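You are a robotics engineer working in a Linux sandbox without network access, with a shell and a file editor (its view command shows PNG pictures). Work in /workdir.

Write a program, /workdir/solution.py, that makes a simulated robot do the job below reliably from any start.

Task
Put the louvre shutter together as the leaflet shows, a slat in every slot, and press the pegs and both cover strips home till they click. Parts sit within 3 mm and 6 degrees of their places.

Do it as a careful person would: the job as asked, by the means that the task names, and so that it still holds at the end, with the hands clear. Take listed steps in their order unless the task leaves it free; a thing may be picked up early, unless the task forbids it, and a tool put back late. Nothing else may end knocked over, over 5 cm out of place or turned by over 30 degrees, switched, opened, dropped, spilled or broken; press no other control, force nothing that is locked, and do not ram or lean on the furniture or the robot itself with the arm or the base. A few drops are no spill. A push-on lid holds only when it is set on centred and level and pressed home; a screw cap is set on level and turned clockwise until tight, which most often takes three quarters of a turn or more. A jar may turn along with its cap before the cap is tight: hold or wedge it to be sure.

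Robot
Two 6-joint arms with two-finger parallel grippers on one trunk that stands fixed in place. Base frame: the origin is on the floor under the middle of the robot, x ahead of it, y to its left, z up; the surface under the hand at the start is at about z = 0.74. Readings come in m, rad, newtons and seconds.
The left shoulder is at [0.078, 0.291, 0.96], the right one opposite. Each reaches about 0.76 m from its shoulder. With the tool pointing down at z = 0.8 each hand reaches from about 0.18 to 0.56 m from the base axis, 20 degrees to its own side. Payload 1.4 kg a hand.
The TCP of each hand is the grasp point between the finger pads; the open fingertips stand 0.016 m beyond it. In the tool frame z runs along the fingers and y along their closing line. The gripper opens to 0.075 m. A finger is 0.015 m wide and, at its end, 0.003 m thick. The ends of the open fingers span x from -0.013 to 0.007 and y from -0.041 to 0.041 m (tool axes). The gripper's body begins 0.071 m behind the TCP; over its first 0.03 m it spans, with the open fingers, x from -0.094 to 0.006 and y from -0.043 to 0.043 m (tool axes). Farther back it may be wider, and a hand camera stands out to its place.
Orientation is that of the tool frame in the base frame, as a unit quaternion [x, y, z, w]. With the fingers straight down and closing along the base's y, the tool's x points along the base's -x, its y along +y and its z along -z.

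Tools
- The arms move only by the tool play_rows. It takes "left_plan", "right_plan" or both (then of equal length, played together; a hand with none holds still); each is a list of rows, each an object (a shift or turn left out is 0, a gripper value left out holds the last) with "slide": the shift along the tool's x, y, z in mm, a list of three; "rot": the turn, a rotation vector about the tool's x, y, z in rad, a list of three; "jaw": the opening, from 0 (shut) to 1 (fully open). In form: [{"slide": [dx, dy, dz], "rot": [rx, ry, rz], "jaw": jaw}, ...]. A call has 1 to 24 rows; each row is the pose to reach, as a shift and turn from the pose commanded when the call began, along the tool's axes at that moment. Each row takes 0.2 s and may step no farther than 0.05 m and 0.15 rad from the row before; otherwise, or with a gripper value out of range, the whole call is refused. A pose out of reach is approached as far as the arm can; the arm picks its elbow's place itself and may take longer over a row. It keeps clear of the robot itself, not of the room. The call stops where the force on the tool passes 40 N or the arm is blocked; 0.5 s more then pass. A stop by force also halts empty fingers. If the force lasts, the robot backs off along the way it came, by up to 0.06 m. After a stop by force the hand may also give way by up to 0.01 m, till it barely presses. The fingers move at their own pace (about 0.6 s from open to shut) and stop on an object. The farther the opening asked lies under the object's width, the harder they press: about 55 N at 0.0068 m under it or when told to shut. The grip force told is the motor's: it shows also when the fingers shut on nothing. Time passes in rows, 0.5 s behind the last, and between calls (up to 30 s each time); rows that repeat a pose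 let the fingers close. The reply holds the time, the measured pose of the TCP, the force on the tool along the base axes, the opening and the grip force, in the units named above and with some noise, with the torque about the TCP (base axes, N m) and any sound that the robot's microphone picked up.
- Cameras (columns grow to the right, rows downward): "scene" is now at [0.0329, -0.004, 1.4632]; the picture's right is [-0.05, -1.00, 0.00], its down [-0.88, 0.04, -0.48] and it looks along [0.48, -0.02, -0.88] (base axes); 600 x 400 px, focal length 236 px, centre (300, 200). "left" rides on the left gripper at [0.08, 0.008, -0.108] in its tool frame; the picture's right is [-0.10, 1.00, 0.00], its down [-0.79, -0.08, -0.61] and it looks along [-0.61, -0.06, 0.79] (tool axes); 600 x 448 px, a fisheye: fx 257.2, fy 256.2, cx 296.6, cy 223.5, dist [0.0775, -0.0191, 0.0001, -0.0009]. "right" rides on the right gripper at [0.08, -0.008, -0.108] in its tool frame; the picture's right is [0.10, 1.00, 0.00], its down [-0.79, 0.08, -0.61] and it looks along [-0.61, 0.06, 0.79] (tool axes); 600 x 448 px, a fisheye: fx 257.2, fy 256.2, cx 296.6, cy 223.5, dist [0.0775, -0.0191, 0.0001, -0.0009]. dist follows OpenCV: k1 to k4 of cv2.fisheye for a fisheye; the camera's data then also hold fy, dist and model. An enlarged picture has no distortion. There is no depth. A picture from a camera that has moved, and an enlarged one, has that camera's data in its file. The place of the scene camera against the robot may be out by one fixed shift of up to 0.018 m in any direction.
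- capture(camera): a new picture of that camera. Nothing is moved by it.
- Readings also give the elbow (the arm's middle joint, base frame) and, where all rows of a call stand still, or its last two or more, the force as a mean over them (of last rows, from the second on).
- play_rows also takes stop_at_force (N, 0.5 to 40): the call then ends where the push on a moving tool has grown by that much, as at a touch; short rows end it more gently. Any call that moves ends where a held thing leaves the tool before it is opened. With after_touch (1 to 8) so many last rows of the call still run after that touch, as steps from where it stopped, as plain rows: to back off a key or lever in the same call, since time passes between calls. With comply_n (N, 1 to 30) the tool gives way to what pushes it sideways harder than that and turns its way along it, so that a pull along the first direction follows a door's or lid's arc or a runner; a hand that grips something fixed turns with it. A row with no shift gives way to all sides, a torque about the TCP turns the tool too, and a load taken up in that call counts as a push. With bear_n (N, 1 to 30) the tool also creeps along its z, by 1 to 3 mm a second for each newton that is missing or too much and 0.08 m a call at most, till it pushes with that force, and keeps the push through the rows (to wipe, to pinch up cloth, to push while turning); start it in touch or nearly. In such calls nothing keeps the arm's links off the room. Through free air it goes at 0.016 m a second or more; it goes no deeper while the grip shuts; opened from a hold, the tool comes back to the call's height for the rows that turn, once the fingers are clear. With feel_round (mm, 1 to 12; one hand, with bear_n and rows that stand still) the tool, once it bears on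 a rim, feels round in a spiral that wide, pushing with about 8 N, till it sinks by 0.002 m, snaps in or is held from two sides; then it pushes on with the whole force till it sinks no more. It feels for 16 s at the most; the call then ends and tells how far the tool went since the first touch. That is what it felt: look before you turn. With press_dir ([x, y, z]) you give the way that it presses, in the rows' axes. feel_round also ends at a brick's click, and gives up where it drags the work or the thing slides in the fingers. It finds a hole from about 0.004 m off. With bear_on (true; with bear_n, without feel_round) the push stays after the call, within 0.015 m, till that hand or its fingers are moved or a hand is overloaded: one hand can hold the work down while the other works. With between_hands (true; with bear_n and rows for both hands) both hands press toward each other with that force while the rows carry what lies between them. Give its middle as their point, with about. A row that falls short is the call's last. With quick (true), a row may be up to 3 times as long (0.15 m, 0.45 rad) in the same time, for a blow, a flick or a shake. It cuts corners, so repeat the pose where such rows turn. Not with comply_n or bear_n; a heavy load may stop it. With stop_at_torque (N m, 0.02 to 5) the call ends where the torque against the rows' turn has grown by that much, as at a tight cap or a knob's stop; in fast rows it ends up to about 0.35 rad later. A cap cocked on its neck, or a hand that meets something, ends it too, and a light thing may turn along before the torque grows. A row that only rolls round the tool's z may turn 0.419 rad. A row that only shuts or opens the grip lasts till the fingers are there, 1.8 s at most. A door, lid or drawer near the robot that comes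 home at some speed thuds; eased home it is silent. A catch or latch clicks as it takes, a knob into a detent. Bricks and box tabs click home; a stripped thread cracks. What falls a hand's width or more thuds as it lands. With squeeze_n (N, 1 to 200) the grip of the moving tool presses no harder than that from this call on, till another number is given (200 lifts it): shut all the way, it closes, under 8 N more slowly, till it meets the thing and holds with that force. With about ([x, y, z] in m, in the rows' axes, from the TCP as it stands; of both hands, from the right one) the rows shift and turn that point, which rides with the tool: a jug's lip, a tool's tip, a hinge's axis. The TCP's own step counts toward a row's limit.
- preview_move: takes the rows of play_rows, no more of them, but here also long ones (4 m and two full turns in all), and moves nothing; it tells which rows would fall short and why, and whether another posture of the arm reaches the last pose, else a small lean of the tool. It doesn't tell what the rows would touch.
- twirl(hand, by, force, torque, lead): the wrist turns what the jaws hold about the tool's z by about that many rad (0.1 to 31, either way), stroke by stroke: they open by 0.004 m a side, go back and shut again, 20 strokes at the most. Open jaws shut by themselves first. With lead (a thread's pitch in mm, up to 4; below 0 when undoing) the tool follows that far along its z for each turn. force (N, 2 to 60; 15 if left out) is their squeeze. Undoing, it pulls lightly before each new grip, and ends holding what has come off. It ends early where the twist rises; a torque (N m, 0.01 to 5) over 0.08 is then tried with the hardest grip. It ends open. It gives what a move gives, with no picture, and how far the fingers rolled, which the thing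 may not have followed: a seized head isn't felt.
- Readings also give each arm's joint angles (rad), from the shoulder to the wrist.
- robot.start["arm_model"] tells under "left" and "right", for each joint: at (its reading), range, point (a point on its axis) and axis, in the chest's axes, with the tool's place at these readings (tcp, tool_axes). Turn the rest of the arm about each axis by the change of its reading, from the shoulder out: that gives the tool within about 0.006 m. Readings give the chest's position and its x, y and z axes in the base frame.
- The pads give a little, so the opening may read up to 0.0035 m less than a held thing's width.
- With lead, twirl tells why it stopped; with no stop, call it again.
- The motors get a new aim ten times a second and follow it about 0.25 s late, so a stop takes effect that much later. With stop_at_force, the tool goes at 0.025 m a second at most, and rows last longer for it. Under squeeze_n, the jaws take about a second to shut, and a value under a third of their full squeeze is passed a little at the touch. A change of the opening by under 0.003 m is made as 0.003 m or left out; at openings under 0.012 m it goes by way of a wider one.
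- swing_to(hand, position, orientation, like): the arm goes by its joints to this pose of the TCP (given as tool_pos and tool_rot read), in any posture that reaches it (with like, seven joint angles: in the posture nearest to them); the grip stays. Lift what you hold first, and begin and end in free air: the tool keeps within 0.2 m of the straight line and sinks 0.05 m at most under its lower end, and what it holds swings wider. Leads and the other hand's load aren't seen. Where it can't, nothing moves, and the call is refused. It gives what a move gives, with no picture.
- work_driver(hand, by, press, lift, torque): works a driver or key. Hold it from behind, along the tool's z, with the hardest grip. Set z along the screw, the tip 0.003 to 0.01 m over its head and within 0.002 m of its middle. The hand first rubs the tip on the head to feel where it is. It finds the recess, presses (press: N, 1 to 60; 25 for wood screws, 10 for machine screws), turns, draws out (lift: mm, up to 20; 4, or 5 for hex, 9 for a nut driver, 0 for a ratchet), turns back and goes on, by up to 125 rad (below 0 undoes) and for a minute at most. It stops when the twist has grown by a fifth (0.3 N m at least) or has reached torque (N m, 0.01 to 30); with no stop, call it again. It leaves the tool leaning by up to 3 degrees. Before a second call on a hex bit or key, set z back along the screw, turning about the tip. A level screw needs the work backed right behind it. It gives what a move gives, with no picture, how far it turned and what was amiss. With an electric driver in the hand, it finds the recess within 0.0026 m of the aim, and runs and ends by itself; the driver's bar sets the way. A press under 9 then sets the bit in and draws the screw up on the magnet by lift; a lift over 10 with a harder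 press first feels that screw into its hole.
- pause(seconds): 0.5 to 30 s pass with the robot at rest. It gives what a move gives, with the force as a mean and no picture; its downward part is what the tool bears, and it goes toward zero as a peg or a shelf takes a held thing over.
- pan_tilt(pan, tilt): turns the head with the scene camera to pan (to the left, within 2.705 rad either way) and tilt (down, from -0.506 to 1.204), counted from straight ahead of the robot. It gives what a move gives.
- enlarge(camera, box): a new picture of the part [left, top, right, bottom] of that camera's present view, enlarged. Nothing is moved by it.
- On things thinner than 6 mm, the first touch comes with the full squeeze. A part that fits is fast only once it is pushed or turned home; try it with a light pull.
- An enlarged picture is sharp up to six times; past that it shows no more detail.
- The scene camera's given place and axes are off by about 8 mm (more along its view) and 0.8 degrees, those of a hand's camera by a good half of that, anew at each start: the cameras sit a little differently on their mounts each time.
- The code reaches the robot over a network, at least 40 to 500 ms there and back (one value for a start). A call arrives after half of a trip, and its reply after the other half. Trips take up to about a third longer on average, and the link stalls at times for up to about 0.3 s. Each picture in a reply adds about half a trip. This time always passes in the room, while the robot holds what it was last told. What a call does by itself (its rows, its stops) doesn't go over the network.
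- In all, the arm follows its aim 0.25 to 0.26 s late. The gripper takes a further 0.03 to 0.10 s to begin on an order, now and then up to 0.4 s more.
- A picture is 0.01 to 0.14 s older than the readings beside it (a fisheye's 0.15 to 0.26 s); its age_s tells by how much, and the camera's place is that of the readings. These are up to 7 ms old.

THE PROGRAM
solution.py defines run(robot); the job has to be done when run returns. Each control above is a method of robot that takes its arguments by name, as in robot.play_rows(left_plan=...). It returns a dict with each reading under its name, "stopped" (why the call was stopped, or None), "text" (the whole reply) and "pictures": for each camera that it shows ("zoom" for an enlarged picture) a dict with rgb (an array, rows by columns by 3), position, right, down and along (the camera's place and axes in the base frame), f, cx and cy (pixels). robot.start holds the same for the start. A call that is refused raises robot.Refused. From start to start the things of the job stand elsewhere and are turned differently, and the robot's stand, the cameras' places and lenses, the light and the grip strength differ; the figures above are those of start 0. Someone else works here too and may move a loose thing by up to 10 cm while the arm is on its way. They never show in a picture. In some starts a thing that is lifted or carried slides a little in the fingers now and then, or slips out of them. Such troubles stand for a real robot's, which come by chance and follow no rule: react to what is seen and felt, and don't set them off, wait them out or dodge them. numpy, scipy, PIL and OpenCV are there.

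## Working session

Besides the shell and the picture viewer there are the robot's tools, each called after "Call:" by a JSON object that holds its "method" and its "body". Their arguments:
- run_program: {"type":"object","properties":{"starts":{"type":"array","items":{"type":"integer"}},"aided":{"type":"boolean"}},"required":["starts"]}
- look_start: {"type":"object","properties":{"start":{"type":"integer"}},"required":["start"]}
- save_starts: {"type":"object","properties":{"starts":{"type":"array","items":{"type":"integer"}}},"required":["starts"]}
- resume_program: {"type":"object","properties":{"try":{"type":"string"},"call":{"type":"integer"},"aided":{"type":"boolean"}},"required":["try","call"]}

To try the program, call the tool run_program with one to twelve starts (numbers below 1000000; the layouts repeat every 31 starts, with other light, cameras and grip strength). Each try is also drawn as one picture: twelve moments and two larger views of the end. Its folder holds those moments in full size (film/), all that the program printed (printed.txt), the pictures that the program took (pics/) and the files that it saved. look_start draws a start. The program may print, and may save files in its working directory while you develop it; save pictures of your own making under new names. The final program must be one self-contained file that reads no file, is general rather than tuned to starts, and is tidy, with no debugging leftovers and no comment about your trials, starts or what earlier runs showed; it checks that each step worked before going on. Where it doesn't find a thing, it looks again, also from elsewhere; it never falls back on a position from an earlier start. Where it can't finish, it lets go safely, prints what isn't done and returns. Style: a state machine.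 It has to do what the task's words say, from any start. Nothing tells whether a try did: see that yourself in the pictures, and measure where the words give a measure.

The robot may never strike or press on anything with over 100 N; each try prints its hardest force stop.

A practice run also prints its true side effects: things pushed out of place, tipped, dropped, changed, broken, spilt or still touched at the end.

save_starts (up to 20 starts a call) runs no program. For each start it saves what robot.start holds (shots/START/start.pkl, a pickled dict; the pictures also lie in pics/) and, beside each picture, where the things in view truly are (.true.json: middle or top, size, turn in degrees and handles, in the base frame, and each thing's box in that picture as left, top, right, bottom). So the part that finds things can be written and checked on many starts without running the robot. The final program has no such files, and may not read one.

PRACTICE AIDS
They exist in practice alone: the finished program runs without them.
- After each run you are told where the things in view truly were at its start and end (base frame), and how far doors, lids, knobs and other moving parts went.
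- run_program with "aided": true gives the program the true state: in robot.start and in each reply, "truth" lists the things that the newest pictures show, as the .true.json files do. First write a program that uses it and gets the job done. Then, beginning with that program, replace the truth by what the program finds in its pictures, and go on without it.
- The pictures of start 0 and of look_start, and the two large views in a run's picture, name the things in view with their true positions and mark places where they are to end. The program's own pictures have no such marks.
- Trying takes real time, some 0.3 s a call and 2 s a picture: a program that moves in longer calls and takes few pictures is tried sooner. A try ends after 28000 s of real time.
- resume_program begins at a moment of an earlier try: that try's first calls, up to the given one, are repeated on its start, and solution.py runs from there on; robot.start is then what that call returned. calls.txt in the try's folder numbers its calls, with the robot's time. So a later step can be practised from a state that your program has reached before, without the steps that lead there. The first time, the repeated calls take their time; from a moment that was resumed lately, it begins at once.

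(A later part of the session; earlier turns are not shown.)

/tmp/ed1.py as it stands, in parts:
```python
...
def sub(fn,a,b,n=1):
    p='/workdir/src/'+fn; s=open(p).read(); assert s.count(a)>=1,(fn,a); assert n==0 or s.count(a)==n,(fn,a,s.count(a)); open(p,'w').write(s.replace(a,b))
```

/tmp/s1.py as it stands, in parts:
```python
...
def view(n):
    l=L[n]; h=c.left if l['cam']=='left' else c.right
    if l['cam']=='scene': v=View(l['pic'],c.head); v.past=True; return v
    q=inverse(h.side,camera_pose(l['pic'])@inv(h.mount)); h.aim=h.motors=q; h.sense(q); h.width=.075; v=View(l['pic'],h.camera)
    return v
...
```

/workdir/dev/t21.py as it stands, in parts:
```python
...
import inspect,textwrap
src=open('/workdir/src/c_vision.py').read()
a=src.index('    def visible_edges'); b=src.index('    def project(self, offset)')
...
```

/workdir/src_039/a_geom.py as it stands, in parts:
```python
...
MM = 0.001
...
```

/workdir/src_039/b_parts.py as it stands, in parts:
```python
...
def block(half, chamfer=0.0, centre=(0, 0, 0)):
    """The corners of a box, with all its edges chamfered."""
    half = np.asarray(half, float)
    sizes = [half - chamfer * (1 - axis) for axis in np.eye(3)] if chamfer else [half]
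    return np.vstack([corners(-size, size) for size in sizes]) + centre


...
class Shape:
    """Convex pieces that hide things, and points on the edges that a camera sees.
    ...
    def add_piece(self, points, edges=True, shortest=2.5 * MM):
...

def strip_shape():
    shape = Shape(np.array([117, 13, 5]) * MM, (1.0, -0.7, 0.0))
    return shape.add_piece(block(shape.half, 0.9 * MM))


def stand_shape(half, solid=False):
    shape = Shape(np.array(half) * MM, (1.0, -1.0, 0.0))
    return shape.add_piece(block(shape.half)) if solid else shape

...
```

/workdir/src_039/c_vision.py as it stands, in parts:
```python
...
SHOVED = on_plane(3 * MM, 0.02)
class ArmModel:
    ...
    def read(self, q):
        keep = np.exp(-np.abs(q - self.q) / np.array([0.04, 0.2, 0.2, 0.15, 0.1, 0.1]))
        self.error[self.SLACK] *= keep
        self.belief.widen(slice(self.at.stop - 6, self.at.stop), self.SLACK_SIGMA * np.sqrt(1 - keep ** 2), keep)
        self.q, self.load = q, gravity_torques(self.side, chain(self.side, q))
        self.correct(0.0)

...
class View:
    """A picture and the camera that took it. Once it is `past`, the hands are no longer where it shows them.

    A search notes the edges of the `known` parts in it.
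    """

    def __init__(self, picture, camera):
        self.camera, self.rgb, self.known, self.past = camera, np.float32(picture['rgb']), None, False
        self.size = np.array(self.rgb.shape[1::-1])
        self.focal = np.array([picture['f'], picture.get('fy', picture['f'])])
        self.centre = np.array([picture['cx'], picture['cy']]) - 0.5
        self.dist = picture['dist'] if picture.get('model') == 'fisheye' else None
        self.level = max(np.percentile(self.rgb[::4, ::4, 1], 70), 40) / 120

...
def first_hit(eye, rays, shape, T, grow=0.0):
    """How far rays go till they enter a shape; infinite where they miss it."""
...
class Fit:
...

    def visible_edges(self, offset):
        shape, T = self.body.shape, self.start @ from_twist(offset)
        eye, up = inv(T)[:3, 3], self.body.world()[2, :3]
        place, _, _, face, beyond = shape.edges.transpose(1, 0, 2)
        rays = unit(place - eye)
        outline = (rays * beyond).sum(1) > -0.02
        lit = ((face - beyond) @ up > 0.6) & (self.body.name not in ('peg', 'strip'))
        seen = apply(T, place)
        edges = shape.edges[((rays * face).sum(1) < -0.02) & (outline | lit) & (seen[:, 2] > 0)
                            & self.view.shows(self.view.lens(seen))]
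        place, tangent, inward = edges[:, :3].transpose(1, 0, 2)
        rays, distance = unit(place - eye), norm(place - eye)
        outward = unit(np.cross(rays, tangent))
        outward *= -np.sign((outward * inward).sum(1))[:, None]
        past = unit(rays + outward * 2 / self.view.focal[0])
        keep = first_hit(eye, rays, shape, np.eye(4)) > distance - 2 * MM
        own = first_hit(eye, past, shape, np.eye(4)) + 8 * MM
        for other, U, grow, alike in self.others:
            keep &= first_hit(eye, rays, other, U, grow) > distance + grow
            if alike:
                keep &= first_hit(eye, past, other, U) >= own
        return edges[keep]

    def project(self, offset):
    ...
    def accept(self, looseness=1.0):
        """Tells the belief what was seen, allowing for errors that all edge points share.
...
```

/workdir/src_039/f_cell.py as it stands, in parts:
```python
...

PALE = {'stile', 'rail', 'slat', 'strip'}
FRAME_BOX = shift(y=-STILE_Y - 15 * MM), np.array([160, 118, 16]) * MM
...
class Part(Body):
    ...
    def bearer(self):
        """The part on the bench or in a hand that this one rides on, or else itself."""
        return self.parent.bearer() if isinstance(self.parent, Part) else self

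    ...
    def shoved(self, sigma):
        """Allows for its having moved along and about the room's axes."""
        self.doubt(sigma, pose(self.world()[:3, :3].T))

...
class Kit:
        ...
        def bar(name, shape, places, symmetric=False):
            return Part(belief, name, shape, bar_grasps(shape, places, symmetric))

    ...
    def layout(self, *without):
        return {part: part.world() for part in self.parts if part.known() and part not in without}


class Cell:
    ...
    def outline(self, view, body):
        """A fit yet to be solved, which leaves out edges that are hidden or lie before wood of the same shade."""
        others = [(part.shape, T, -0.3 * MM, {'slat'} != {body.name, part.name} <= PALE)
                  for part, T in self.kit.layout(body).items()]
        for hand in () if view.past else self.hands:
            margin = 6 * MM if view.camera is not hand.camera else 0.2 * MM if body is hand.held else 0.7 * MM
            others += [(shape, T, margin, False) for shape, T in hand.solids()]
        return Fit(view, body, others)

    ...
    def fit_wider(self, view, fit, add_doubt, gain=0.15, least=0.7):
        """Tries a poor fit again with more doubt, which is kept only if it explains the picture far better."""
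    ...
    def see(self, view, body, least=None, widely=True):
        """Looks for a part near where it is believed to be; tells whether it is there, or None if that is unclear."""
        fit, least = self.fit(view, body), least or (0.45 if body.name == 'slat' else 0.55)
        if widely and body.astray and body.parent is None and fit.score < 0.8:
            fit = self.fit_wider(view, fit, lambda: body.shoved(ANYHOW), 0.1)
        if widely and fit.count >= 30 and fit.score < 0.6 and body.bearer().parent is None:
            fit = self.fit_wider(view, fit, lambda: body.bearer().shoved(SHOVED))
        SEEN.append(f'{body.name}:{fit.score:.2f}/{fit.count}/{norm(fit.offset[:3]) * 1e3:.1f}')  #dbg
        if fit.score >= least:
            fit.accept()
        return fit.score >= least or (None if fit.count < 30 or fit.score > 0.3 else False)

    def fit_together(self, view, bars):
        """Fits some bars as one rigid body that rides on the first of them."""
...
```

View /tmp/a.png

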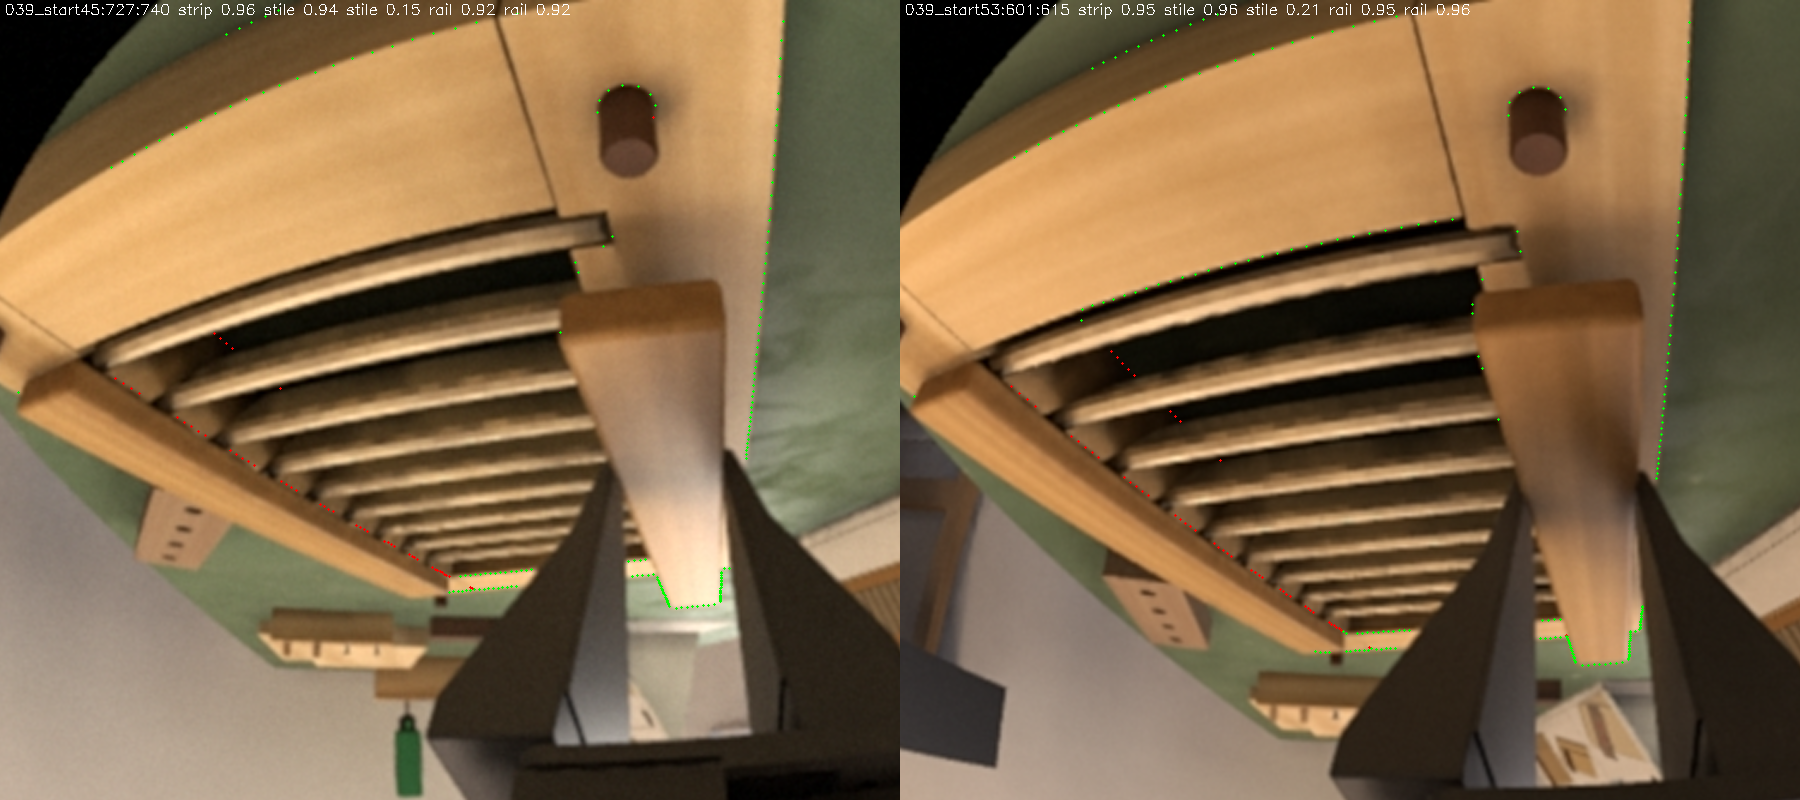

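```bash
cd /workdir; cat > /tmp/e1.py <<'EOF'
exec(open('/tmp/ed1.py').read())
sub('b_parts.py','''def strip_shape():
    shape = Shape(np.array([117, 13, 5]) * MM, (1.0, -0.7, 0.0))
    return shape.add_piece(block(shape.half, 0.9 * MM))
''','''def strip_shape():
    """Only its ends show how it lies lengthwise, so they get more edge points."""
    half, colour = np.array([117, 13, 5]) * MM, (1.0, -0.7, 0.0)
    shape, fine = (Shape(half, colour, step * MM).add_piece(block(half, 0.9 * MM)) for step in (3, 1.2))
    sides, ends = np.abs(shape.edges[:, 1, 0]) > 0.5, np.abs(fine.edges[:, 1, 0]) < 0.5
    shape.edges = np.vstack([shape.edges[sides], fine.edges[ends]])
    return shape
''',1)
sub('c_vision.py','''    def visible_edges(self, offset):
''','''    def visible_edges(self, offset):
        """Edges before wood of the same shade are left out; only a strip's shaded end shows dark before a bar."""
''',1)
sub('c_vision.py','''        for other, U, grow, alike in self.others:
            keep &= first_hit(eye, rays, other, U, grow) > distance + grow
            if alike:
                keep &= first_hit(eye, past, other, U) >= own
        return edges[keep]
''','''        shaded = (np.abs(edges[:, 3, 0]) > 0.5) & (edges[:, 3, 2] < 0.1) & (self.body.name == 'strip')
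        dark = np.zeros(len(edges), bool)
        for other, U, grow, alike in self.others:
            keep &= first_hit(eye, rays, other, U, grow) > distance + grow
            if alike:
                before, shows = first_hit(eye, past, other, U) < own, shaded & (other.half.min() > 10 * MM)
                keep &= shows | ~before
                dark |= shows & before
        edges[dark, 2] *= -1
        return edges[keep]
''',1)
sub('c_vision.py','''    A search notes the edges of the `known` parts in it.
''','''    A search notes the edges of the `known` parts in it, and what has been seen clearly is `anchored`.
''',1)
sub('c_vision.py','''        self.size = np.array(self.rgb.shape[1::-1])
''','''        self.size, self.anchored = np.array(self.rgb.shape[1::-1]), set()
''',1)
sub('f_cell.py',"PALE = {'stile', 'rail', 'slat', 'strip'}","PALE = {'stile', 'rail', 'slat', 'strip', 'peg holder'}",1)
sub('f_cell.py','''        others = [(part.shape, T, -0.3 * MM, {'slat'} != {body.name, part.name} <= PALE)
                  for part, T in self.kit.layout(body).items()]
''','''        others = [(part.shape, T, 2 * MM if part.name == 'strip' and part.parent is body else -0.3 * MM,
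                   {'slat'} != {body.name, part.name} <= PALE) for part, T in self.kit.layout(body).items()]
''',1)
sub('f_cell.py','''        if widely and fit.count >= 30 and fit.score < 0.6 and body.bearer().parent is None:
            fit = self.fit_wider(view, fit, lambda: body.bearer().shoved(SHOVED))
''','''        bearer = body.bearer()
        if widely and fit.count >= 30 and fit.score < 0.6 and bearer.parent is None and bearer not in view.anchored:
            fit = self.fit_wider(view, fit, lambda: bearer.shoved(SHOVED))
''',1)
sub('f_cell.py','''        if fit.score >= least:
            fit.accept()
''','''        if fit.score >= least:
            fit.accept()
        if fit.score > 0.85 and fit.count >= 50 and body.seat and body.bulky:
            view.anchored.add(bearer)
''',1)
EOF
python3 /tmp/e1.py; grep -n "Body(" src/*.py | head -20; head -c 6000 runs/039_start55/out.txt | tail -c 1500; grep -n "" runs/039_start55/out.txt | sed -n '/:111 /,/:205 /p' | cut -c1-220 | grep -v SEARCH | grep -v "missing \['stile'\] astray"; python3 dev/pic.py 039_start55:119 039_start55:120 039_start55:121 039_start55:127 039_start55:129 039_start55:131
```

```text
src/e_hand.py:25:        self.camera = Body(cell.belief, self.mount, np.array([5, 5, 5, 8, 8, 8]) * MM, self.arm)
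src/f_cell.py:225:        self.group = Body(self.belief, np.eye(4), np.zeros(6), None, Shape(np.zeros(3)))
src/f_cell.py:262:                mount = Body(self.belief, flat(*picture['position'], 0), np.array([0, 0, 17, 14, 14, 0]) * MM)
src/f_cell.py:263:                self.head = Body(self.belief, inv(mount.T) @ camera_pose(picture), np.zeros(6), mount)
src/f_cell.py:338:        jaws = Body(self.belief, np.eye(4), np.zeros(6), hand.arm, open_jaws_shape())
-0.9  0.1  1.1] w 35.3
110 r look stile:0.73/270/0.3 rail:0.85/119/0.2 rail:0.95/116/0.7
111 l look wider0.26>0.89 stile:0.89/412/4.6 rail:0.96/57/0.5 rail:0.90/126/0.9
   seated rail 0.0 [-0.3 -0.3  0.1 -2.4 -2.4 -1.8]
   inspect rail -0.3 1.8 0 0 0
=== 111 t=246.4 wall=757 seat 3 right stile insert 3.2 roll 0.0 taken [-30.   0.   8.] lean [0. 0.]
114 r look stile:0.96/236/2.6
116 r look stile:0.97/188/0.6
117 r at grasp [ 0.4  0.5 -1.7  3.6  1.1 -1. ] F [-0.1  0.   0.8] w 48.3
[120] STOP stopped in row 10 (right hand): the held thing left the tool; the commanded pose is now the measured one
Setback: the right hand was stopped on its way
DROP stile [ 470.2 -228.6  872. ]
121 SURVEY 40 s; missing ['stile'] wider0.70>0.71 stile:0.90/427/2.8 rail:0.75/182/0.3 rail:0.90/180/2.0 peg holder:0.76/188/0.1 row:0.72/176,0.87/176,0.78/176,0.85/173 slat:0.72/176/0.1 slat:0.81/176/0.3 slat:0.82/176/0.3 slat:0.87/176/0.4 slat:0.75/176/0.5 slat:0.84/176/0.6 slat:0.78/176/0.6 slat:0.82/173/0.7 slat:0.85/173/0.8 row:0.92/98,0.95/176 strip:0.92/98/0.4 strip:0.95/176/1.1 rail:0.96/180/0.3 rail:0.71/182/0.3
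126 SEARCH [ 470.2 -228.6  766. ]
   missing ['stile'] astray []
128 SEARCH [ 420.2 -228.6  766. ]
   missing ['stile'] astray []
130 SEARCH [ 530.2 -228.6  766. ]
   missing ['stile'] astray []
133 SEARCH [400. -80. 806.]
   missing ['stile'] astray []
135 SEARCH [400. 200. 806.]
   missing ['stile'] astray []
139 SEARCH [ 400. -350.  806.]
   missing ['stile'] astray []
142 SEARCH [550. -873:111 l look wider0.26>0.89 stile:0.89/412/4.6 rail:0.96/57/0.5 rail:0.90/126/0.9
74:   seated rail 0.0 [-0.3 -0.3  0.1 -2.4 -2.4 -1.8]
75:   inspect rail -0.3 1.8 0 0 0
76:=== 111 t=246.4 wall=757 seat 3 right stile insert 3.2 roll 0.0 taken [-30.   0.   8.] lean [0. 0.]
77:114 r look stile:0.96/236/2.6
78:116 r look stile:0.97/188/0.6
79:117 r at grasp [ 0.4  0.5 -1.7  3.6  1.1 -1. ] F [-0.1  0.   0.8] w 48.3
80:[120] STOP stopped in row 10 (right hand): the held thing left the tool; the commanded pose is now the measured one
81:Setback: the right hand was stopped on its way
82:DROP stile [ 470.2 -228.6  872. ]
83:121 SURVEY 40 s; missing ['stile'] wider0.70>0.71 stile:0.90/427/2.8 rail:0.75/182/0.3 rail:0.90/180/2.0 peg holder:0.76/188/0.1 row:0.72/176,0.87/176,0.78/176,0.85/173 slat:0.72/176/0.1 slat:0.81/176/0.3 slat:0.82/17
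102:Setback: not found: stile
103:152 SURVEY 31 s; missing ['stile'] wider0.87>0.87 stile:0.91/428/0.5 rail:0.72/182/0.1 rail:0.97/180/0.4 peg holder:0.89/188/0.5 row:0.86/176,0.84/176,0.83/176,0.81/173 slat:0.86/176/0.4 slat:0.80/176/0.3 slat:0.82/1
122:Setback: not found: stile
123:183 SURVEY 40 s; missing ['stile'] wider0.87>0.87 stile:0.91/429/0.4 rail:0.72/182/0.0 rail:0.97/180/0.5 peg holder:0.86/188/0.3 row:0.86/176,0.84/176,0.83/176,0.81/173 slat:0.86/176/0.3 slat:0.80/176/0.2 slat:0.82/1
133:   missing [] astray []
134:=== 201 t=683.7 wall=1565 seat 3 right stile insert 3.5 roll 0.0 taken [60.  0.  8.] lean [0. 0.]
135:204 r look wider0.20>0.22 stile:0.20/228/3.3
136:Setback: the stile is not where it was expected
137:205 SURVEY 43 s; missing ['stile'] wider0.87>0.87 stile:0.91/429/0.4 rail:0.72/182/0.1 rail:0.97/180/0.4 peg holder:0.90/188/0.4 row:0.86/176,0.84/176,0.84/176,0.82/173 slat:0.86/176/0.4 slat:0.81/176/0.3 slat:0.83/1
```

View /tmp/a.png

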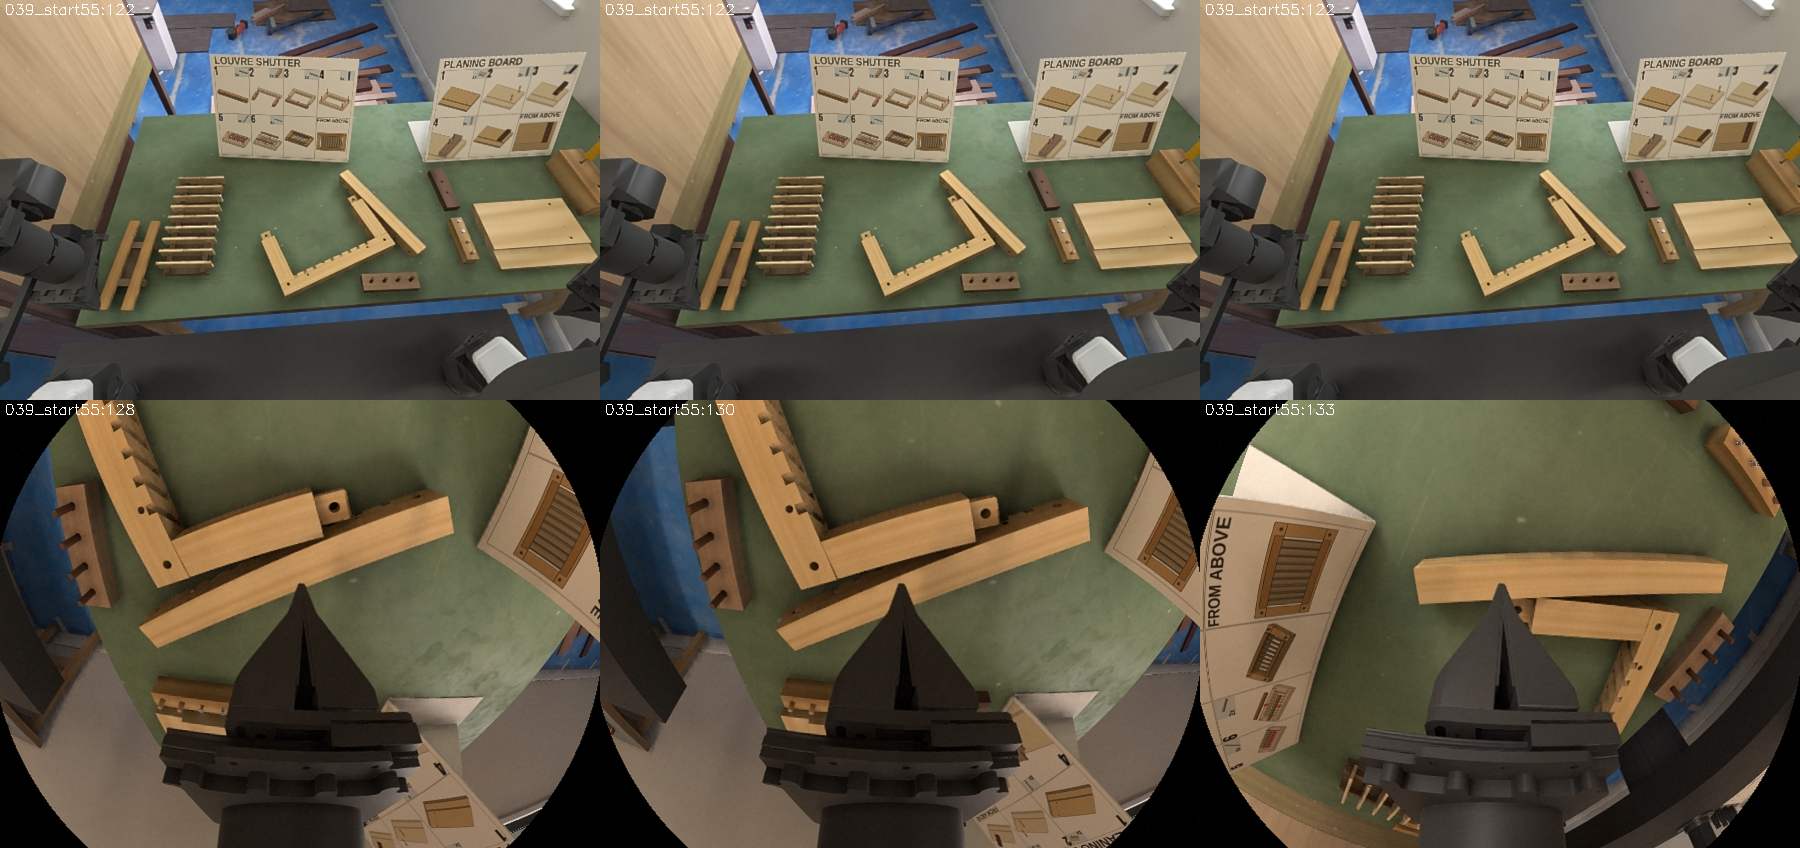

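```bash
cd /workdir; cat src/h_plan.py
```

```text
# ---------------------------------------------------------------- planning

TRUNK = [(shift(0.03, 0, 0.818), np.array([0.14, 0.38, 0.048]))] + [
    (shift(0.06, 0.3 * side, 0.9), np.array([0.065, 0.065, 0.05])) for side in (-1, 1)]
LOW_THINGS = TABLE + 50 * MM
UNFINISHED = 100
LYING = {'peg': turn(y=np.pi / 2), 'slat': turn(x=np.pi / 2)}
SHUT, ALL_ROUND = 0.0, np.arange(16) * np.pi / 8


def lattice(xs, ys, yaws):
    return np.array([flat(x, y, BAR_Z, yaw) for x, y, yaw in itertools.product(xs, ys, yaws)])


def spread(poses, points):
    """Points (P, 3) placed by many poses (N, 4, 4)."""
    return points @ poses[:, :3, :3].transpose(0, 2, 1) + poses[:, None, :3, 3]


def raised(q, rise, fold=0.0):
    """Joint angles with the upper arm swung back, the elbow folded, and the tool's lean kept."""
    higher = q + rise * np.array([0, -1, fold, 1 - fold, 0, 0])
    return np.clip(higher, np.minimum(q, JOINT_MIN + 0.08), np.maximum(q, JOINT_MAX - 0.08))


# A hand takes a part with a grasp, and uses a skill to bring it to a target pose, which may be that of a seat.
Move = collections.namedtuple('Move', 'cost skill hand part grasp target seat', defaults=[None])


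def dearer(move, cost):
    return move._replace(cost=move.cost + cost)


def cheapest(moves):
    return min((move for move in moves if move and np.isfinite(move.cost)), key=lambda move: move.cost, default=None)


class Planner:
    """Rates poses by the room that the joints and the hand have there, and chooses moves by that.

    A layout maps parts to their poses. The margin is room that is asked for beyond the usual.
    """

    def __init__(self, cell, bench):
        self.cell, self.kit, self.bench, self.margin = cell, cell.kit, bench, 0.0
        self.buffers = lattice(np.arange(bench.front + 0.02, 0.62, 0.025), np.arange(-0.5, 0.2, 0.025),
                               np.arange(24) * np.pi / 12)

    def leniently(self, plan, *arguments, margins=(0, -4 * MM, -8 * MM)):
        """What a planning method finds with the widest of some margins."""
        for self.margin in margins:
            found = plan(*arguments)
            if found:
                break
        print('MARGIN', mm(self.margin), bool(found)) if self.margin != margins[0] else None  #dbg
        self.margin = 0.0
        return found

    def gaps(self, points, layout, avoid=None):
        """How far points are from everything on and round the bench, and from some spheres."""
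        at, z = cells(points), points[..., 2]
        gap = np.minimum(np.hypot(self.bench.to_low[at], np.maximum(z - LOW_THINGS, 0)), self.bench.to_tall[at])
        gap = np.minimum(gap, z - TABLE)
        for T, half in TRUNK + [(T, part.shape.half) for part, T in layout.items()]:
            gap = np.minimum(gap, box_distance(points, T, half))
        if avoid is not None:
            gap = np.minimum(gap, (norm(points[..., None, :] - avoid[0]) - avoid[1]).min(-1))
        return gap

    def clearance(self, hand, T, q, opening, layout, touched=(), avoid=None):
        """The least gap round an arm at N poses; its fingers may be at the touched parts, and on what bears a stray."""
        centres, radii = hand.spheres(T, q, opening)
        body = radii > 2 * MM
        centres[:, ~body, 2] += 3 * MM * any(part.astray for part in touched)
        gap = self.gaps(centres, {part: U for part, U in layout.items() if part not in touched}, avoid)
        gap -= radii + self.margin * body
        for part in set(touched) & set(layout):
            gap[:, body] = np.minimum(gap[:, body], box_distance(centres[:, body], layout[part], part.shape.half)
                                      - radii[body] + 4 * MM)
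        return gap.min(-1)

    @staticmethod
    def ways(hand, goal):
        """Ways through joint angles to a goal: ever higher ones, then some that turn the wrist apart from the rest."""
        lifts = [(raised(hand.arm.q, *lift), raised(goal, *lift))
                 for lift in ((0.15, 0), (0.3, 0.3), (0.5, 0.6), (0.7, 1.2))]
        places = itertools.product((0.42, 0.34, 0.49), np.array([0.12, 0.0, 0.24]) * hand.side, (0.89, 0.97))
        in_the_open = [q for q in (inverse(hand.side, tool_down(0, place)) for place in places) if leeway(q) > 0.08]
        yield [goal]
        yield from ([a, b, goal] for a, b in lifts)
        for a, b in lifts[:2]:
            for via in [a, b] + in_the_open:
                before, after = np.r_[via[:5], a[5]], np.r_[via[:5], b[5]]
                yield from ([a, *stops, b, goal] for stops in ([before, after], [before], [after]))

    def route(self, hand, goal):
        """The first way to a goal that keeps clear of everything, or else the one that comes nearest to that."""
        start, layout, part = hand.arm.q, self.kit.layout(hand.held), hand.held
        avoid, best = self.cell.other(hand).bulk(), []
        for stops in self.ways(hand, goal):
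            q = np.vstack([np.linspace(a, b, 6 + int(np.abs(b - a).max() / 0.08))
                           for a, b in zip([start] + stops, stops)])
            T = np.array([hand.arm.pose_at(angles) for angles in q])
            gap = self.clearance(hand, T, q, hand.width, layout, avoid=avoid)
            if part:
                gap = np.minimum(gap, self.gaps(spread(T @ part.T, part.shape.hull()), layout, avoid).min(-1))
            ends = np.minimum(norm(T[:, :3, 3] - T[0, :3, 3]) / 4 + min(gap[0], 0),
                              norm(T[:, :3, 3] - T[-1, :3, 3]) / 4 + min(gap[-1], 0))
            best.append(((gap - np.minimum(ends, 28 * MM)).min(), stops))
            if max(room for room, _ in best) >= -3 * MM * (len(best) > 4):
                break
        print('route', np.round([b[0] for b in best[:5]], 3), len(best), round(max(b[0] for b in best), 3)) if len(best) > 4 else None  #dbg
        room, stops = max(best, key=lambda route: route[0])
        if room < -35 * MM and part and part.bulky and len(part.failures) < 2:
            raise Setback(f'there is no way for the {part.name} as it is held')
        return stops

    def rate(self, hand, T, away, least, layout=None, opening=SHUT, **more):
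        """The cost of tool poses (..., 4, 4), each with a second pose that the tool also has to reach."""
        q, least = hand.arm.rough_joints(T), least + 4 * self.margin
        room = np.minimum(leeway(q), leeway(hand.arm.rough_joints(away)) + 0.03)
        cost = np.where(room > least, 0.15 / np.maximum(room, least), np.inf)
        fine = np.isfinite(cost)
        if layout is not None and fine.any():
            gap = self.clearance(hand, T[fine], q[fine], np.broadcast_to(opening, fine.shape)[fine], layout, **more)
            cost[fine] += np.where(gap > 0, 3 * MM / (np.abs(gap) + 2 * MM), np.inf)
        return cost

    def taking(self, hand, part, T, layout=None):
        """Costs (..., turns, grasps) of taking a part at poses (..., 4, 4)."""
        grasps = part.grasps
        tools = T[..., None, None, :, :] @ grasps.turns[:, None] @ grasps.taken
        return grasps.cost + self.rate(hand, tools, shift(z=30 * MM) @ tools, 0.1, layout, grasps.opening,
                                       touched=[part])

    def placing(self, hand, part, T, seat=None, layout=None, held=None):
        """Costs (..., turns, grasps) of bringing a part to poses (..., 4, 4) on the bench or in a seat."""
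        grasps, free = part.grasps, seat is None or not seat.depth
        held = grasps.held if held is None else held
        tools = (T if free else T @ seat.outside(grasps.short))[..., None, None, :, :] @ grasps.turns[:, None] @ held
        away = shift(z=30 * MM) @ T if free else T @ seat.outside(seat.depth + 10 * MM)
        away = away[..., None, None, :, :] @ grasps.turns[:, None] @ held
        touched = [] if part.bulky else [p for p in layout or () if p.seat]
        opening = 2 * part.shape.half[np.abs(held[:, :3, 1]).argmax(1)] + 12 * MM
        cost = self.rate(hand, tools, away, 0.11 if free else 0.13, layout, opening, touched=touched + [part])
        if seat in self.kit.frame_seats[1:3]:
            ready = seat.local @ seat.outside(seat.depth) @ grasps.turns[:, None] @ held
            cost += 1.5 * (1 - hand.would_see(ready, seat.mouths))
        return cost

    def transfer(self, part, layout, target, seat=None):
        """The best move of a part to a pose, if there is one."""
        rest, moves = {p: T for p, T in layout.items() if p is not part}, []
        if part in self.kit.bars and self.crowding(part, target, seat, rest):
            return None
        for hand in self.cell.hands:
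            first = self.taking(hand, part, layout[part], layout)
            if np.isinf(first).all():
                continue
            last = self.placing(hand, part, target, seat, rest)
            costs = first + last.min(0) + part.mistrust(hand)
            grasp, end = part.grasps.pick(costs), part.grasps.turns[last[:, costs.min(0).argmin()].argmin()]
            move = Move(costs.min(), 'insert' if seat and seat.depth else 'lay', hand, part, grasp, target @ end, seat)
            if seat in self.kit.frame_seats[1:] and np.isfinite(move.cost):
                bulks = [hand.bulk(target @ seat.outside(out) @ end @ grasp.held) for out in (0, seat.depth)]
                move = dearer(move, min(self.bracing(self.cell.other(hand), seat, rest, bulks)[0], 4) - 1)
            moves.append(move)
        return cheapest(moves)

    def going_on(self, hand, layout, site, seat):
        """The move that brings a held part to a seat just as it is held, if there is one."""
        part, target = hand.held, site @ self.kit.planned(seat)
        costs = self.placing(hand, part, target, seat, layout, inv(part.T)[None])[:, 0]
        return cheapest([Move(costs.min(), 'insert', hand, part, None, target @ part.grasps.turns[costs.argmin()], seat)])

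    def fingering(self, hand, T, spots, costs, layout, avoid=None, watched=None, yaws=ALL_ROUND):
        """The cost and the pose of shut fingers on the best of some spots (N, 4, 4) of a part at pose T."""
        leans = np.array([0, -0.25, -0.5, -0.65, 0.2])
        local = spots[:, None, None] @ [[turn(z=yaw) @ tip_grasp(0, 0, pitch) for pitch in leans] for yaw in yaws]
        cost = self.rate(hand, T @ local, shift(z=30 * MM) @ T @ local, 0.11, layout,
                         touched=[part for part in layout if part.seat], avoid=avoid)
        cost += costs[:, None, None] + 3 * leans ** 2
        if watched is not None:
            cost += 0.6 * (1 - hand.would_see(local, watched))
        return cost.min(), local.reshape(-1, 4, 4)[cost.argmin()]

    def bracing(self, hand, seat, layout, bulks):
        """Where a hand can hold the first stile down while the other, with those bulks, fills a seat."""
        xs = np.array([-115, -85, -55, -25, 0, 25, 55, 85, 115]) * MM
        toward = np.sign(seat.local[0, 3])
        xs = xs[xs * toward > -60 * MM]
        avoid = np.vstack([bulk[0] for bulk in bulks]), np.concatenate([bulk[1] for bulk in bulks])
        return self.fingering(hand, layout[seat.host], np.array([shift(x, 5 * MM, 16 * MM) for x in xs]),
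                              (6 if toward else 12) * np.abs(xs - 0.05 * toward), layout, avoid, seat.mouths)

    def tamping(self, part, x):
        """The move in which shut fingers press on a part, at some place along it."""
        spot, moves = shift(x, 0, part.shape.half[2]), []
        for hand in self.cell.hands:
            cost, local = self.fingering(hand, part.world(), spot[None], np.zeros(1), self.kit.layout(),
                                         yaws=(0, np.pi) if part.name == 'slat' else ALL_ROUND)
            moves.append(Move(cost, 'tamp', hand, part, Grasp(None, local, None, SHUT, 0), None, part.seat))
        return cheapest(moves)

    def squaring(self):
        """The move in which a hand takes a stile by one of its pegs, to slide it along."""
        layout, moves = self.kit.layout(), []
        for hand, seat in itertools.product(self.cell.hands, self.kit.peg_seats):
            if seat.part:
                costs = self.taking(hand, seat.part, layout[seat.part], layout)
                moves.append(Move(costs.min(), 'square', hand, seat.part, seat.part.grasps.pick(costs), None, seat))
        return cheapest(moves)

    def dragging(self, site):
        """The move in which a hand takes the frame by its first stile, to slide it to a site."""
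        stile, layout, moves = self.kit.stiles[0], self.kit.layout(), []
        moved = {part: site @ inv(layout[stile]) @ T if part.seat else T for part, T in layout.items()}
        for hand in self.cell.hands:
            costs = self.taking(hand, stile, layout[stile], layout) + self.taking(hand, stile, site, moved)
            costs[:, stile.grasps.roll != 0] = np.inf
            moves.append(Move(costs.min(), 'drag', hand, stile, stile.grasps.pick(costs), site))
        return cheapest(moves)

    def crowding(self, part, target, seat, layout):
        """The loose bars that lie where a bar is to go, or in its way there."""
        poses = [target, target @ seat.outside(seat.depth + 8 * MM)] if seat else [target]
        points = spread(np.array(poses), part.shape.rim())
        return [p for p in self.kit.bars if p in layout and not p.seat
                and box_distance(points, layout[p], p.shape.half).min() < 8 * MM]

    def floor_room(self, points, layout):
        """How far flat things, given as points (N, P, 3), are from all else and from the bench's edge."""
        gap = self.bench.room[cells(points)].min(-1)
        for part, T in layout.items():
            near = gap > 0
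            gap[near] = np.minimum(gap[near], box_distance(points[near], T, part.shape.half).min(-1))
        return gap

    def set_aside(self, part, layout, site, far):
        """The best move of a bar to a free spot from which it can later be brought to its seat."""
        seat = next(seat for seat in self.kit.frame_seats if part in self.kit.suiting(seat) and not seat.part)
        rest = {p: T for p, T in layout.items() if p is not part}
        points = spread(self.buffers, part.shape.rim())
        room = np.min([self.floor_room(points, rest), self.lane_room(points, far),
                       box_distance(points, site @ FRAME_BOX[0], FRAME_BOX[1]).min(-1)], 0)
        spots, room = self.buffers[room > 14 * MM], room[room > 14 * MM]
        if seat is self.kit.frame_seats[-1] and all(rail.seat for rail in self.kit.rails):
            on_rails = [site @ shift(0, y * MM, 32 * MM) for y in (-55, -80, -105)]
            spots, room = np.concatenate([spots, on_rails]), np.r_[room, [14 * MM] * 3]
        there = onward = np.inf
        for hand in self.cell.hands:
            first = self.taking(hand, part, layout[part], layout).min(0)
            last = self.placing(hand, part, site @ seat.local, seat).min(0)
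            there = np.minimum(there, self.spot_costs(hand, part, spots, part.grasps.held, first))
            onward = np.minimum(onward, self.spot_costs(hand, part, spots, part.grasps.taken, last + part.grasps.cost))
        cost, moves = there + np.minimum(onward, 12) + 0.015 / room, []
        for k in np.argsort(cost)[:8]:
            move = self.transfer(part, layout, spots[k]) if np.isfinite(cost[k]) else None
            moves.append(move and dearer(move, min(onward[k], 12) + 0.015 / room[k]))
        return cheapest(moves)

    def spot_costs(self, hand, part, spots, tools, costs):
        """For many spots, the cost of the best of the few cheapest grasps, by reach alone."""
        few = np.argsort(costs + np.abs(part.grasps.roll))[:60]
        poses = spots[:, None, None] @ part.grasps.turns[:, None] @ tools[few]
        return (self.rate(hand, poses, shift(z=30 * MM) @ poses, 0.13) + costs[few]).min((1, 2))

    def delivery(self, layout, site, seat, parts=None):
        target = site @ self.kit.planned(seat)
        return cheapest([self.transfer(part, layout, target, seat) for part in parts or self.kit.suiting(seat)
                         if part in layout and not part.seat])

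    def laying_back(self, hand):
        """The pose, where it came from or near there, at which a hand can lay down what it holds."""
        part, (stand, T) = hand.held, hand.held.origin
        origin, layout = stand.world() @ T if stand else T, self.kit.layout(part)
        if part not in self.kit.bars:
            return origin
        spots = np.concatenate([[origin], self.buffers])
        spots = spots[self.floor_room(spread(spots, part.shape.rim()), layout) > 6 * MM]
        moved = apart(spots, origin)
        near = np.argsort(moved)[:500]
        costs = self.placing(hand, part, spots[near], None, layout, inv(part.T)[None])[..., 0] + 20 * moved[near, None]
        if not np.isfinite(costs).any():
            return origin
        spot, end = np.unravel_index(costs.argmin(), costs.shape)
        return spots[near[spot]] @ part.grasps.turns[end]

    def is_far(self, bar, T):
        """Whether no hand can take a bar without rolling it far over."""
        easy = np.abs(bar.grasps.roll) < 0.3
        return min((self.taking(hand, bar, T) - bar.grasps.cost)[:, easy].min() for hand in self.cell.hands) > 1.35

    def far_bars(self, layout):
        """The loose bars that are far, with their poses turned so that y points away from the robot."""
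        return {bar: layout[bar] @ turn(z=np.pi * (layout[bar][0, 1] < 0)) for bar in self.kit.bars
                if bar in layout and not bar.seat and self.is_far(bar, layout[bar])}

    def lane_room(self, points, far):
        """How far flat things, given as points (N, P, 3), are from the lanes along which far bars are drawn in."""
        return np.min([np.ones(len(points))] + [
            box_distance(points, T @ shift(y=-0.06), bar.shape.half + (0, 0.06, 0)).min(-1) for bar, T in far.items()], 0)

    def raking(self, bar, T, layout, slant):
        """The move in which the back of a finger draws a far bar toward the robot, as far as there is room."""
        stops = np.array([T @ shift(slant * way, -way) for way in np.arange(12) * 10 * MM])
        room = self.floor_room(spread(stops, bar.shape.rim()), {p: U for p, U in layout.items() if p is not bar})
        room[0], near = 1, next((k for k, U in enumerate(stops) if not self.is_far(bar, U)), len(stops))
        stops = stops[np.minimum.accumulate(room) > 16 * MM][:near + 4]
        ways = np.array(list(itertools.product((0.55, 0.7, 0.85, 1.0, 1.1), (0, -0.2, 0.2), (0, np.pi))))
        local = np.array([shift(0, 18 * MM, 16 * MM) @ turn(x=roll) @ shift(y=4 * MM) @ turn(z=flip) @ DOWN
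                          @ turn(y=pitch) for roll, pitch, flip in ways])
        moves = []
        for hand in self.cell.hands:
            costs = 2 * ways[:, 0] + 3 * ways[:, 1] ** 2 + np.maximum.accumulate([
                self.rate(hand, U @ local, shift(z=30 * MM) @ U @ local, 0.1, {**layout, bar: U}, touched=[bar])
                for U in stops])
            for k in range(3, len(stops)):
                grasp = Grasp(None, inv(layout[bar]) @ T @ local[costs[k].argmin()], None, SHUT, 0)
                moves.append(Move(costs[k].min() + 0.4 * (near + 3 - k) + abs(slant), 'rake', hand, bar, grasp,
                                  stops[k] @ inv(T) @ layout[bar]))
        return cheapest(moves)

    def step_forward(self, layout, site, seat):
        """Far bars are drawn in as soon as may be, as the frame could come to lie in their way."""
        rakes = [self.raking(bar, T, layout, slant) for bar, T in self.far_bars(layout).items()
                 for slant in (0, -0.25, 0.25)]
        return cheapest(rakes) or self.delivery(layout, site, seat)

    def bar_move(self, layout, site, seat):
        """The move that fills a seat of the frame, or else one that clears the way or brings a bar nearer."""
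        move = self.step_forward(layout, site, seat)
        if move and (move.cost < 6 or not move.seat):
            return move
        loose, far = [part for part in self.kit.bars if part in layout and not part.seat], self.far_bars(layout)
        wanted = [part for part in loose if part in self.kit.suiting(seat)]
        crowd = self.crowding(self.kit.suiting(seat)[0], site @ seat.local, seat, layout)
        rims = {part: apply(layout[part], part.shape.rim()) for part in loose if part not in wanted + list(far)}
        in_lanes = [part for part, rim in rims.items() if self.lane_room(rim[None], far) < 10 * MM]
        inside = [part for part, rim in rims.items()
                  if box_distance(rim, site @ FRAME_BOX[0], FRAME_BOX[1]).min() < 10 * MM]
        groups = [wanted] if move else [[p for p in crowd if [p] != wanted], wanted, in_lanes or inside, loose]
        for group, progress in zip(groups, (not move, False, True, False)):
            options = []
            for option in filter(None, (self.set_aside(part, layout, site, far) for part in group)):
                after = self.step_forward({**layout, option.part: option.target}, site, seat)
                if (after and (not move or option.cost + 1 < move.cost)) or progress:
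                    options.append(option)
            if options:
                return cheapest(options)
        return move

    def drawing(self, layout, slats):
        """Slides the rack nearer if the last of its slats is out of reach, and back once that is needless."""
        T = layout[self.kit.rack]
        way = -T[:3, 1] * np.sign(T[0, 1])

        def reach(distance):
            return min(self.taking(hand, slats[-1], shift(*distance * way) @ layout[slats[-1]]).min()
                       for hand in self.cell.hands)

        if reach(0) > 1.65:
            distance = next((d for d in np.arange(25, 200, 10) * MM if reach(d - 10 * MM) < 1.1), 0)
        else:
            distance = -self.kit.drawn * (self.kit.drawn > 25 * MM and reach(-self.kit.drawn) < 1.3)
        moves = []
        for hand, slat in itertools.product(self.cell.hands, slats if distance else ()):
            target = shift(*distance * way) @ layout[slat]
            costs = self.taking(hand, slat, layout[slat], layout) + self.taking(hand, slat, target)
            moves.append(Move(costs.min(), 'draw', hand, slat, slat.grasps.pick(costs), target))
        return cheapest(moves)

    def slat_move(self, layout, site, seat):
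        """The slats are taken from the rack's far end, so that the near ones are left to slide it by."""
        slats = sorted(set(self.kit.carried_by(self.kit.rack)) & set(layout), key=lambda slat: layout[slat][0, 3])
        moves = (self.delivery(layout, site, seat, [slat]) for slat in reversed(slats))
        return slats and self.drawing(layout, slats) or next(filter(None, moves), None)

    def stray_move(self, part, layout, site, seat):
        """The move that brings a part that has gone astray to a seat, or else to where it lies better."""
        move = self.delivery(layout, site, seat, [part])
        if move or part.name == 'strip':
            return move
        rest, lying = {p: T for p, T in layout.items() if p is not part}, LYING[part.name]
        spots = self.buffers[::5] @ shift(z=TABLE + part.shape.half[1] - BAR_Z) @ lying
        spots = spots[self.floor_room(spread(spots, block(part.shape.half)), rest) > 30 * MM]
        there = onward = np.inf
        for hand in self.cell.hands:
            first = self.taking(hand, part, layout[part], layout).min(0)
            last = self.placing(hand, part, site @ self.kit.planned(seat), seat, rest).min(0)
            level = part.grasps.turns[(lying @ part.grasps.turns)[:, 2, :3] @ part.grasps.held[-1, :3, 2] < -0.8]
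            tools = spots[:, None, None] @ level[:, None] @ part.grasps.held
            reach = self.rate(hand, tools, shift(z=30 * MM) @ tools, 0.13).min(1)
            there, onward = np.minimum(there, (reach + first).min(1)), np.minimum(onward, (reach + last).min(1))
        for k in np.argsort(there + onward)[:12]:
            if np.isfinite(there + onward)[k] and self.delivery({**rest, part: spots[k]}, site, seat, [part]):
                move = move or self.transfer(part, layout, spots[k])
        return move

    def next_move(self, layout, site, seat):
        """What has gone astray is taken first, as it may lie in the way."""
        moves = (self.stray_move(part, layout, site, seat) for part in self.kit.suiting(seat)
                 if part.astray and part in layout)
        choose = {'stile': self.bar_move, 'rail': self.bar_move, 'slat': self.slat_move}.get(seat.name, self.delivery)
        return next(filter(None, moves), None) or choose(layout, site, seat)

    def lookout(self, point):
        """The move that lets an empty hand look at a point from above, if need be from farther back."""
        backs, moves = np.arange(4) * 40 * MM, []
        spots = np.array([shift(-back, 0, 80 * MM) for back in backs])
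        for hand in (hand for hand in self.cell.hands if not hand.held):
            cost, local = self.fingering(hand, shift(*point), spots, 20 * backs, self.kit.layout(),
                                         watched=block(np.array([70, 70, 0]) * MM))
            moves.append(Move(cost, 'look', hand, None, None, shift(*point) @ local))
        return cheapest(moves)

    def rehearse(self, layout, site):
        """The cost of building the shutter at a site."""
        layout, cost = dict(layout), 0.0
        seats = [seat for seat in self.kit.seats if seat not in self.kit.slat_seats[1:-1]]
        for _ in range(len(seats) + 8):
            choose = self.bar_move if seats and seats[0] in self.kit.frame_seats else self.delivery
            move = seats and choose(layout, site, seats[0])
            if not move:
                break
            layout[move.part], cost = move.target, cost + move.cost + 0.5
            if move.seat:
                seats.pop(0).fill(move.part)
        for seat in self.kit.seats:
            if seat.part:
                seat.vacate()
        return cost + (UNFINISHED + 5 * len(seats) if seats else 0)

    def site_costs(self, sites, layout):
        """By reach alone, the cost of the outermost seats of each kind at many sites."""
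        total = np.zeros(len(sites))
        for number in (16, 8, 18, 17, 4, 5, 6, 7, 0, 1, 2, 3):
            seat, fine = self.kit.seats[number], np.isfinite(total)
            parts = [part for part in self.kit.suiting(seat) if part in layout and not part.astray]
            if not parts:
                continue
            part, cost = parts[0], np.full(fine.sum(), np.inf)
            for hand in self.cell.hands:
                first = part.grasps.cost
                if part not in self.kit.bars:
                    first = np.min([self.taking(hand, p, layout[p]).min(0) for p in parts], 0)
                few = np.isfinite(first) & ((part.grasps.roll == 0) | (part not in self.kit.bars))
                if few.any():
                    last = self.placing(hand, part, sites[fine] @ self.kit.planned(seat), seat,
                                        held=part.grasps.held[few])
                    cost = np.minimum(cost, (last + first[few]).min((1, 2)))
            total[fine] += cost
        return total

    def best_site(self, layout, step):
        """The cost and the pose of the first stile at which the whole shutter is easiest to build."""
        sites = lattice(np.arange(self.bench.front + 0.09, 0.6, step), np.arange(-0.3, 0.2, step),
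                        np.arange(0, 2 * np.pi, 11 * step)) @ shift(y=STILE_Y)
        area = np.array([(x, y, 0) for x in np.linspace(-155, 155, 12) for y in np.linspace(-200, 18, 9)]) * MM
        room = self.floor_room(spread(sites, area), {p: T for p, T in layout.items() if p not in self.kit.bars})
        sites, room = sites[room > 10 * MM], room[room > 10 * MM]
        cost, tried = self.site_costs(sites, layout) + 0.03 / room, [(np.inf, None)]
        while np.isfinite(cost).any() and (len(tried) < 6 or (len(tried) < 10 and min(tried)[0] > UNFINISHED)):
            k = cost.argmin()
            tried.append((cost[k] + self.rehearse(layout, sites[k]), k))
            print('site', np.round((sites[k] @ shift(y=-STILE_Y))[:2, 3], 3), round(np.degrees(yaw_of(sites[k]))), round(room[k], 3), round(cost[k], 1), round(tried[-1][0], 1))  #dbg
            cost[apart(sites, sites[k]) < 3 * step] = np.inf
        return min(tried)[0], sites[min(tried)[1]]

    def choose_site(self):
        """The site, if there is one, and on a crowded bench the move that makes room by shifting the peg holder."""
        layout, holder = self.kit.layout(), self.kit.holder
        plans = [(*self.best_site(layout, 16 * MM), None)]
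        stock = [holder] + self.kit.carried_by(holder)
        rest = {p: T for p, T in layout.items() if p not in stock}
        for way in np.array([(0, 0), (0, -35), (-25, -25), (-35, 0)])[:1 if holder.origin else None] * MM:
            moved = {p: shift(*way) @ layout[p] for p in stock}
            move = self.transfer(holder, {**rest, holder: layout[holder]}, moved[holder]) if way.any() else None
            free = move and self.floor_room(apply(moved[holder], holder.shape.rim())[None], rest) > 8 * MM
            if min(plan[0] for plan in plans) > 0.7 * UNFINISHED and (free or not way.any()):
                cost, site = self.best_site({**rest, **moved}, 10 * MM)
                plans.append((cost + 8 * way.any(), site, move))
        cost, site, move = min(plans, key=lambda plan: plan[0])
        print('SITE', [round(plan[0]) for plan in plans])  #dbg
        return (site, move) if cost < UNFINISHED or (np.isfinite(cost) and self.margin < 0) else None
```

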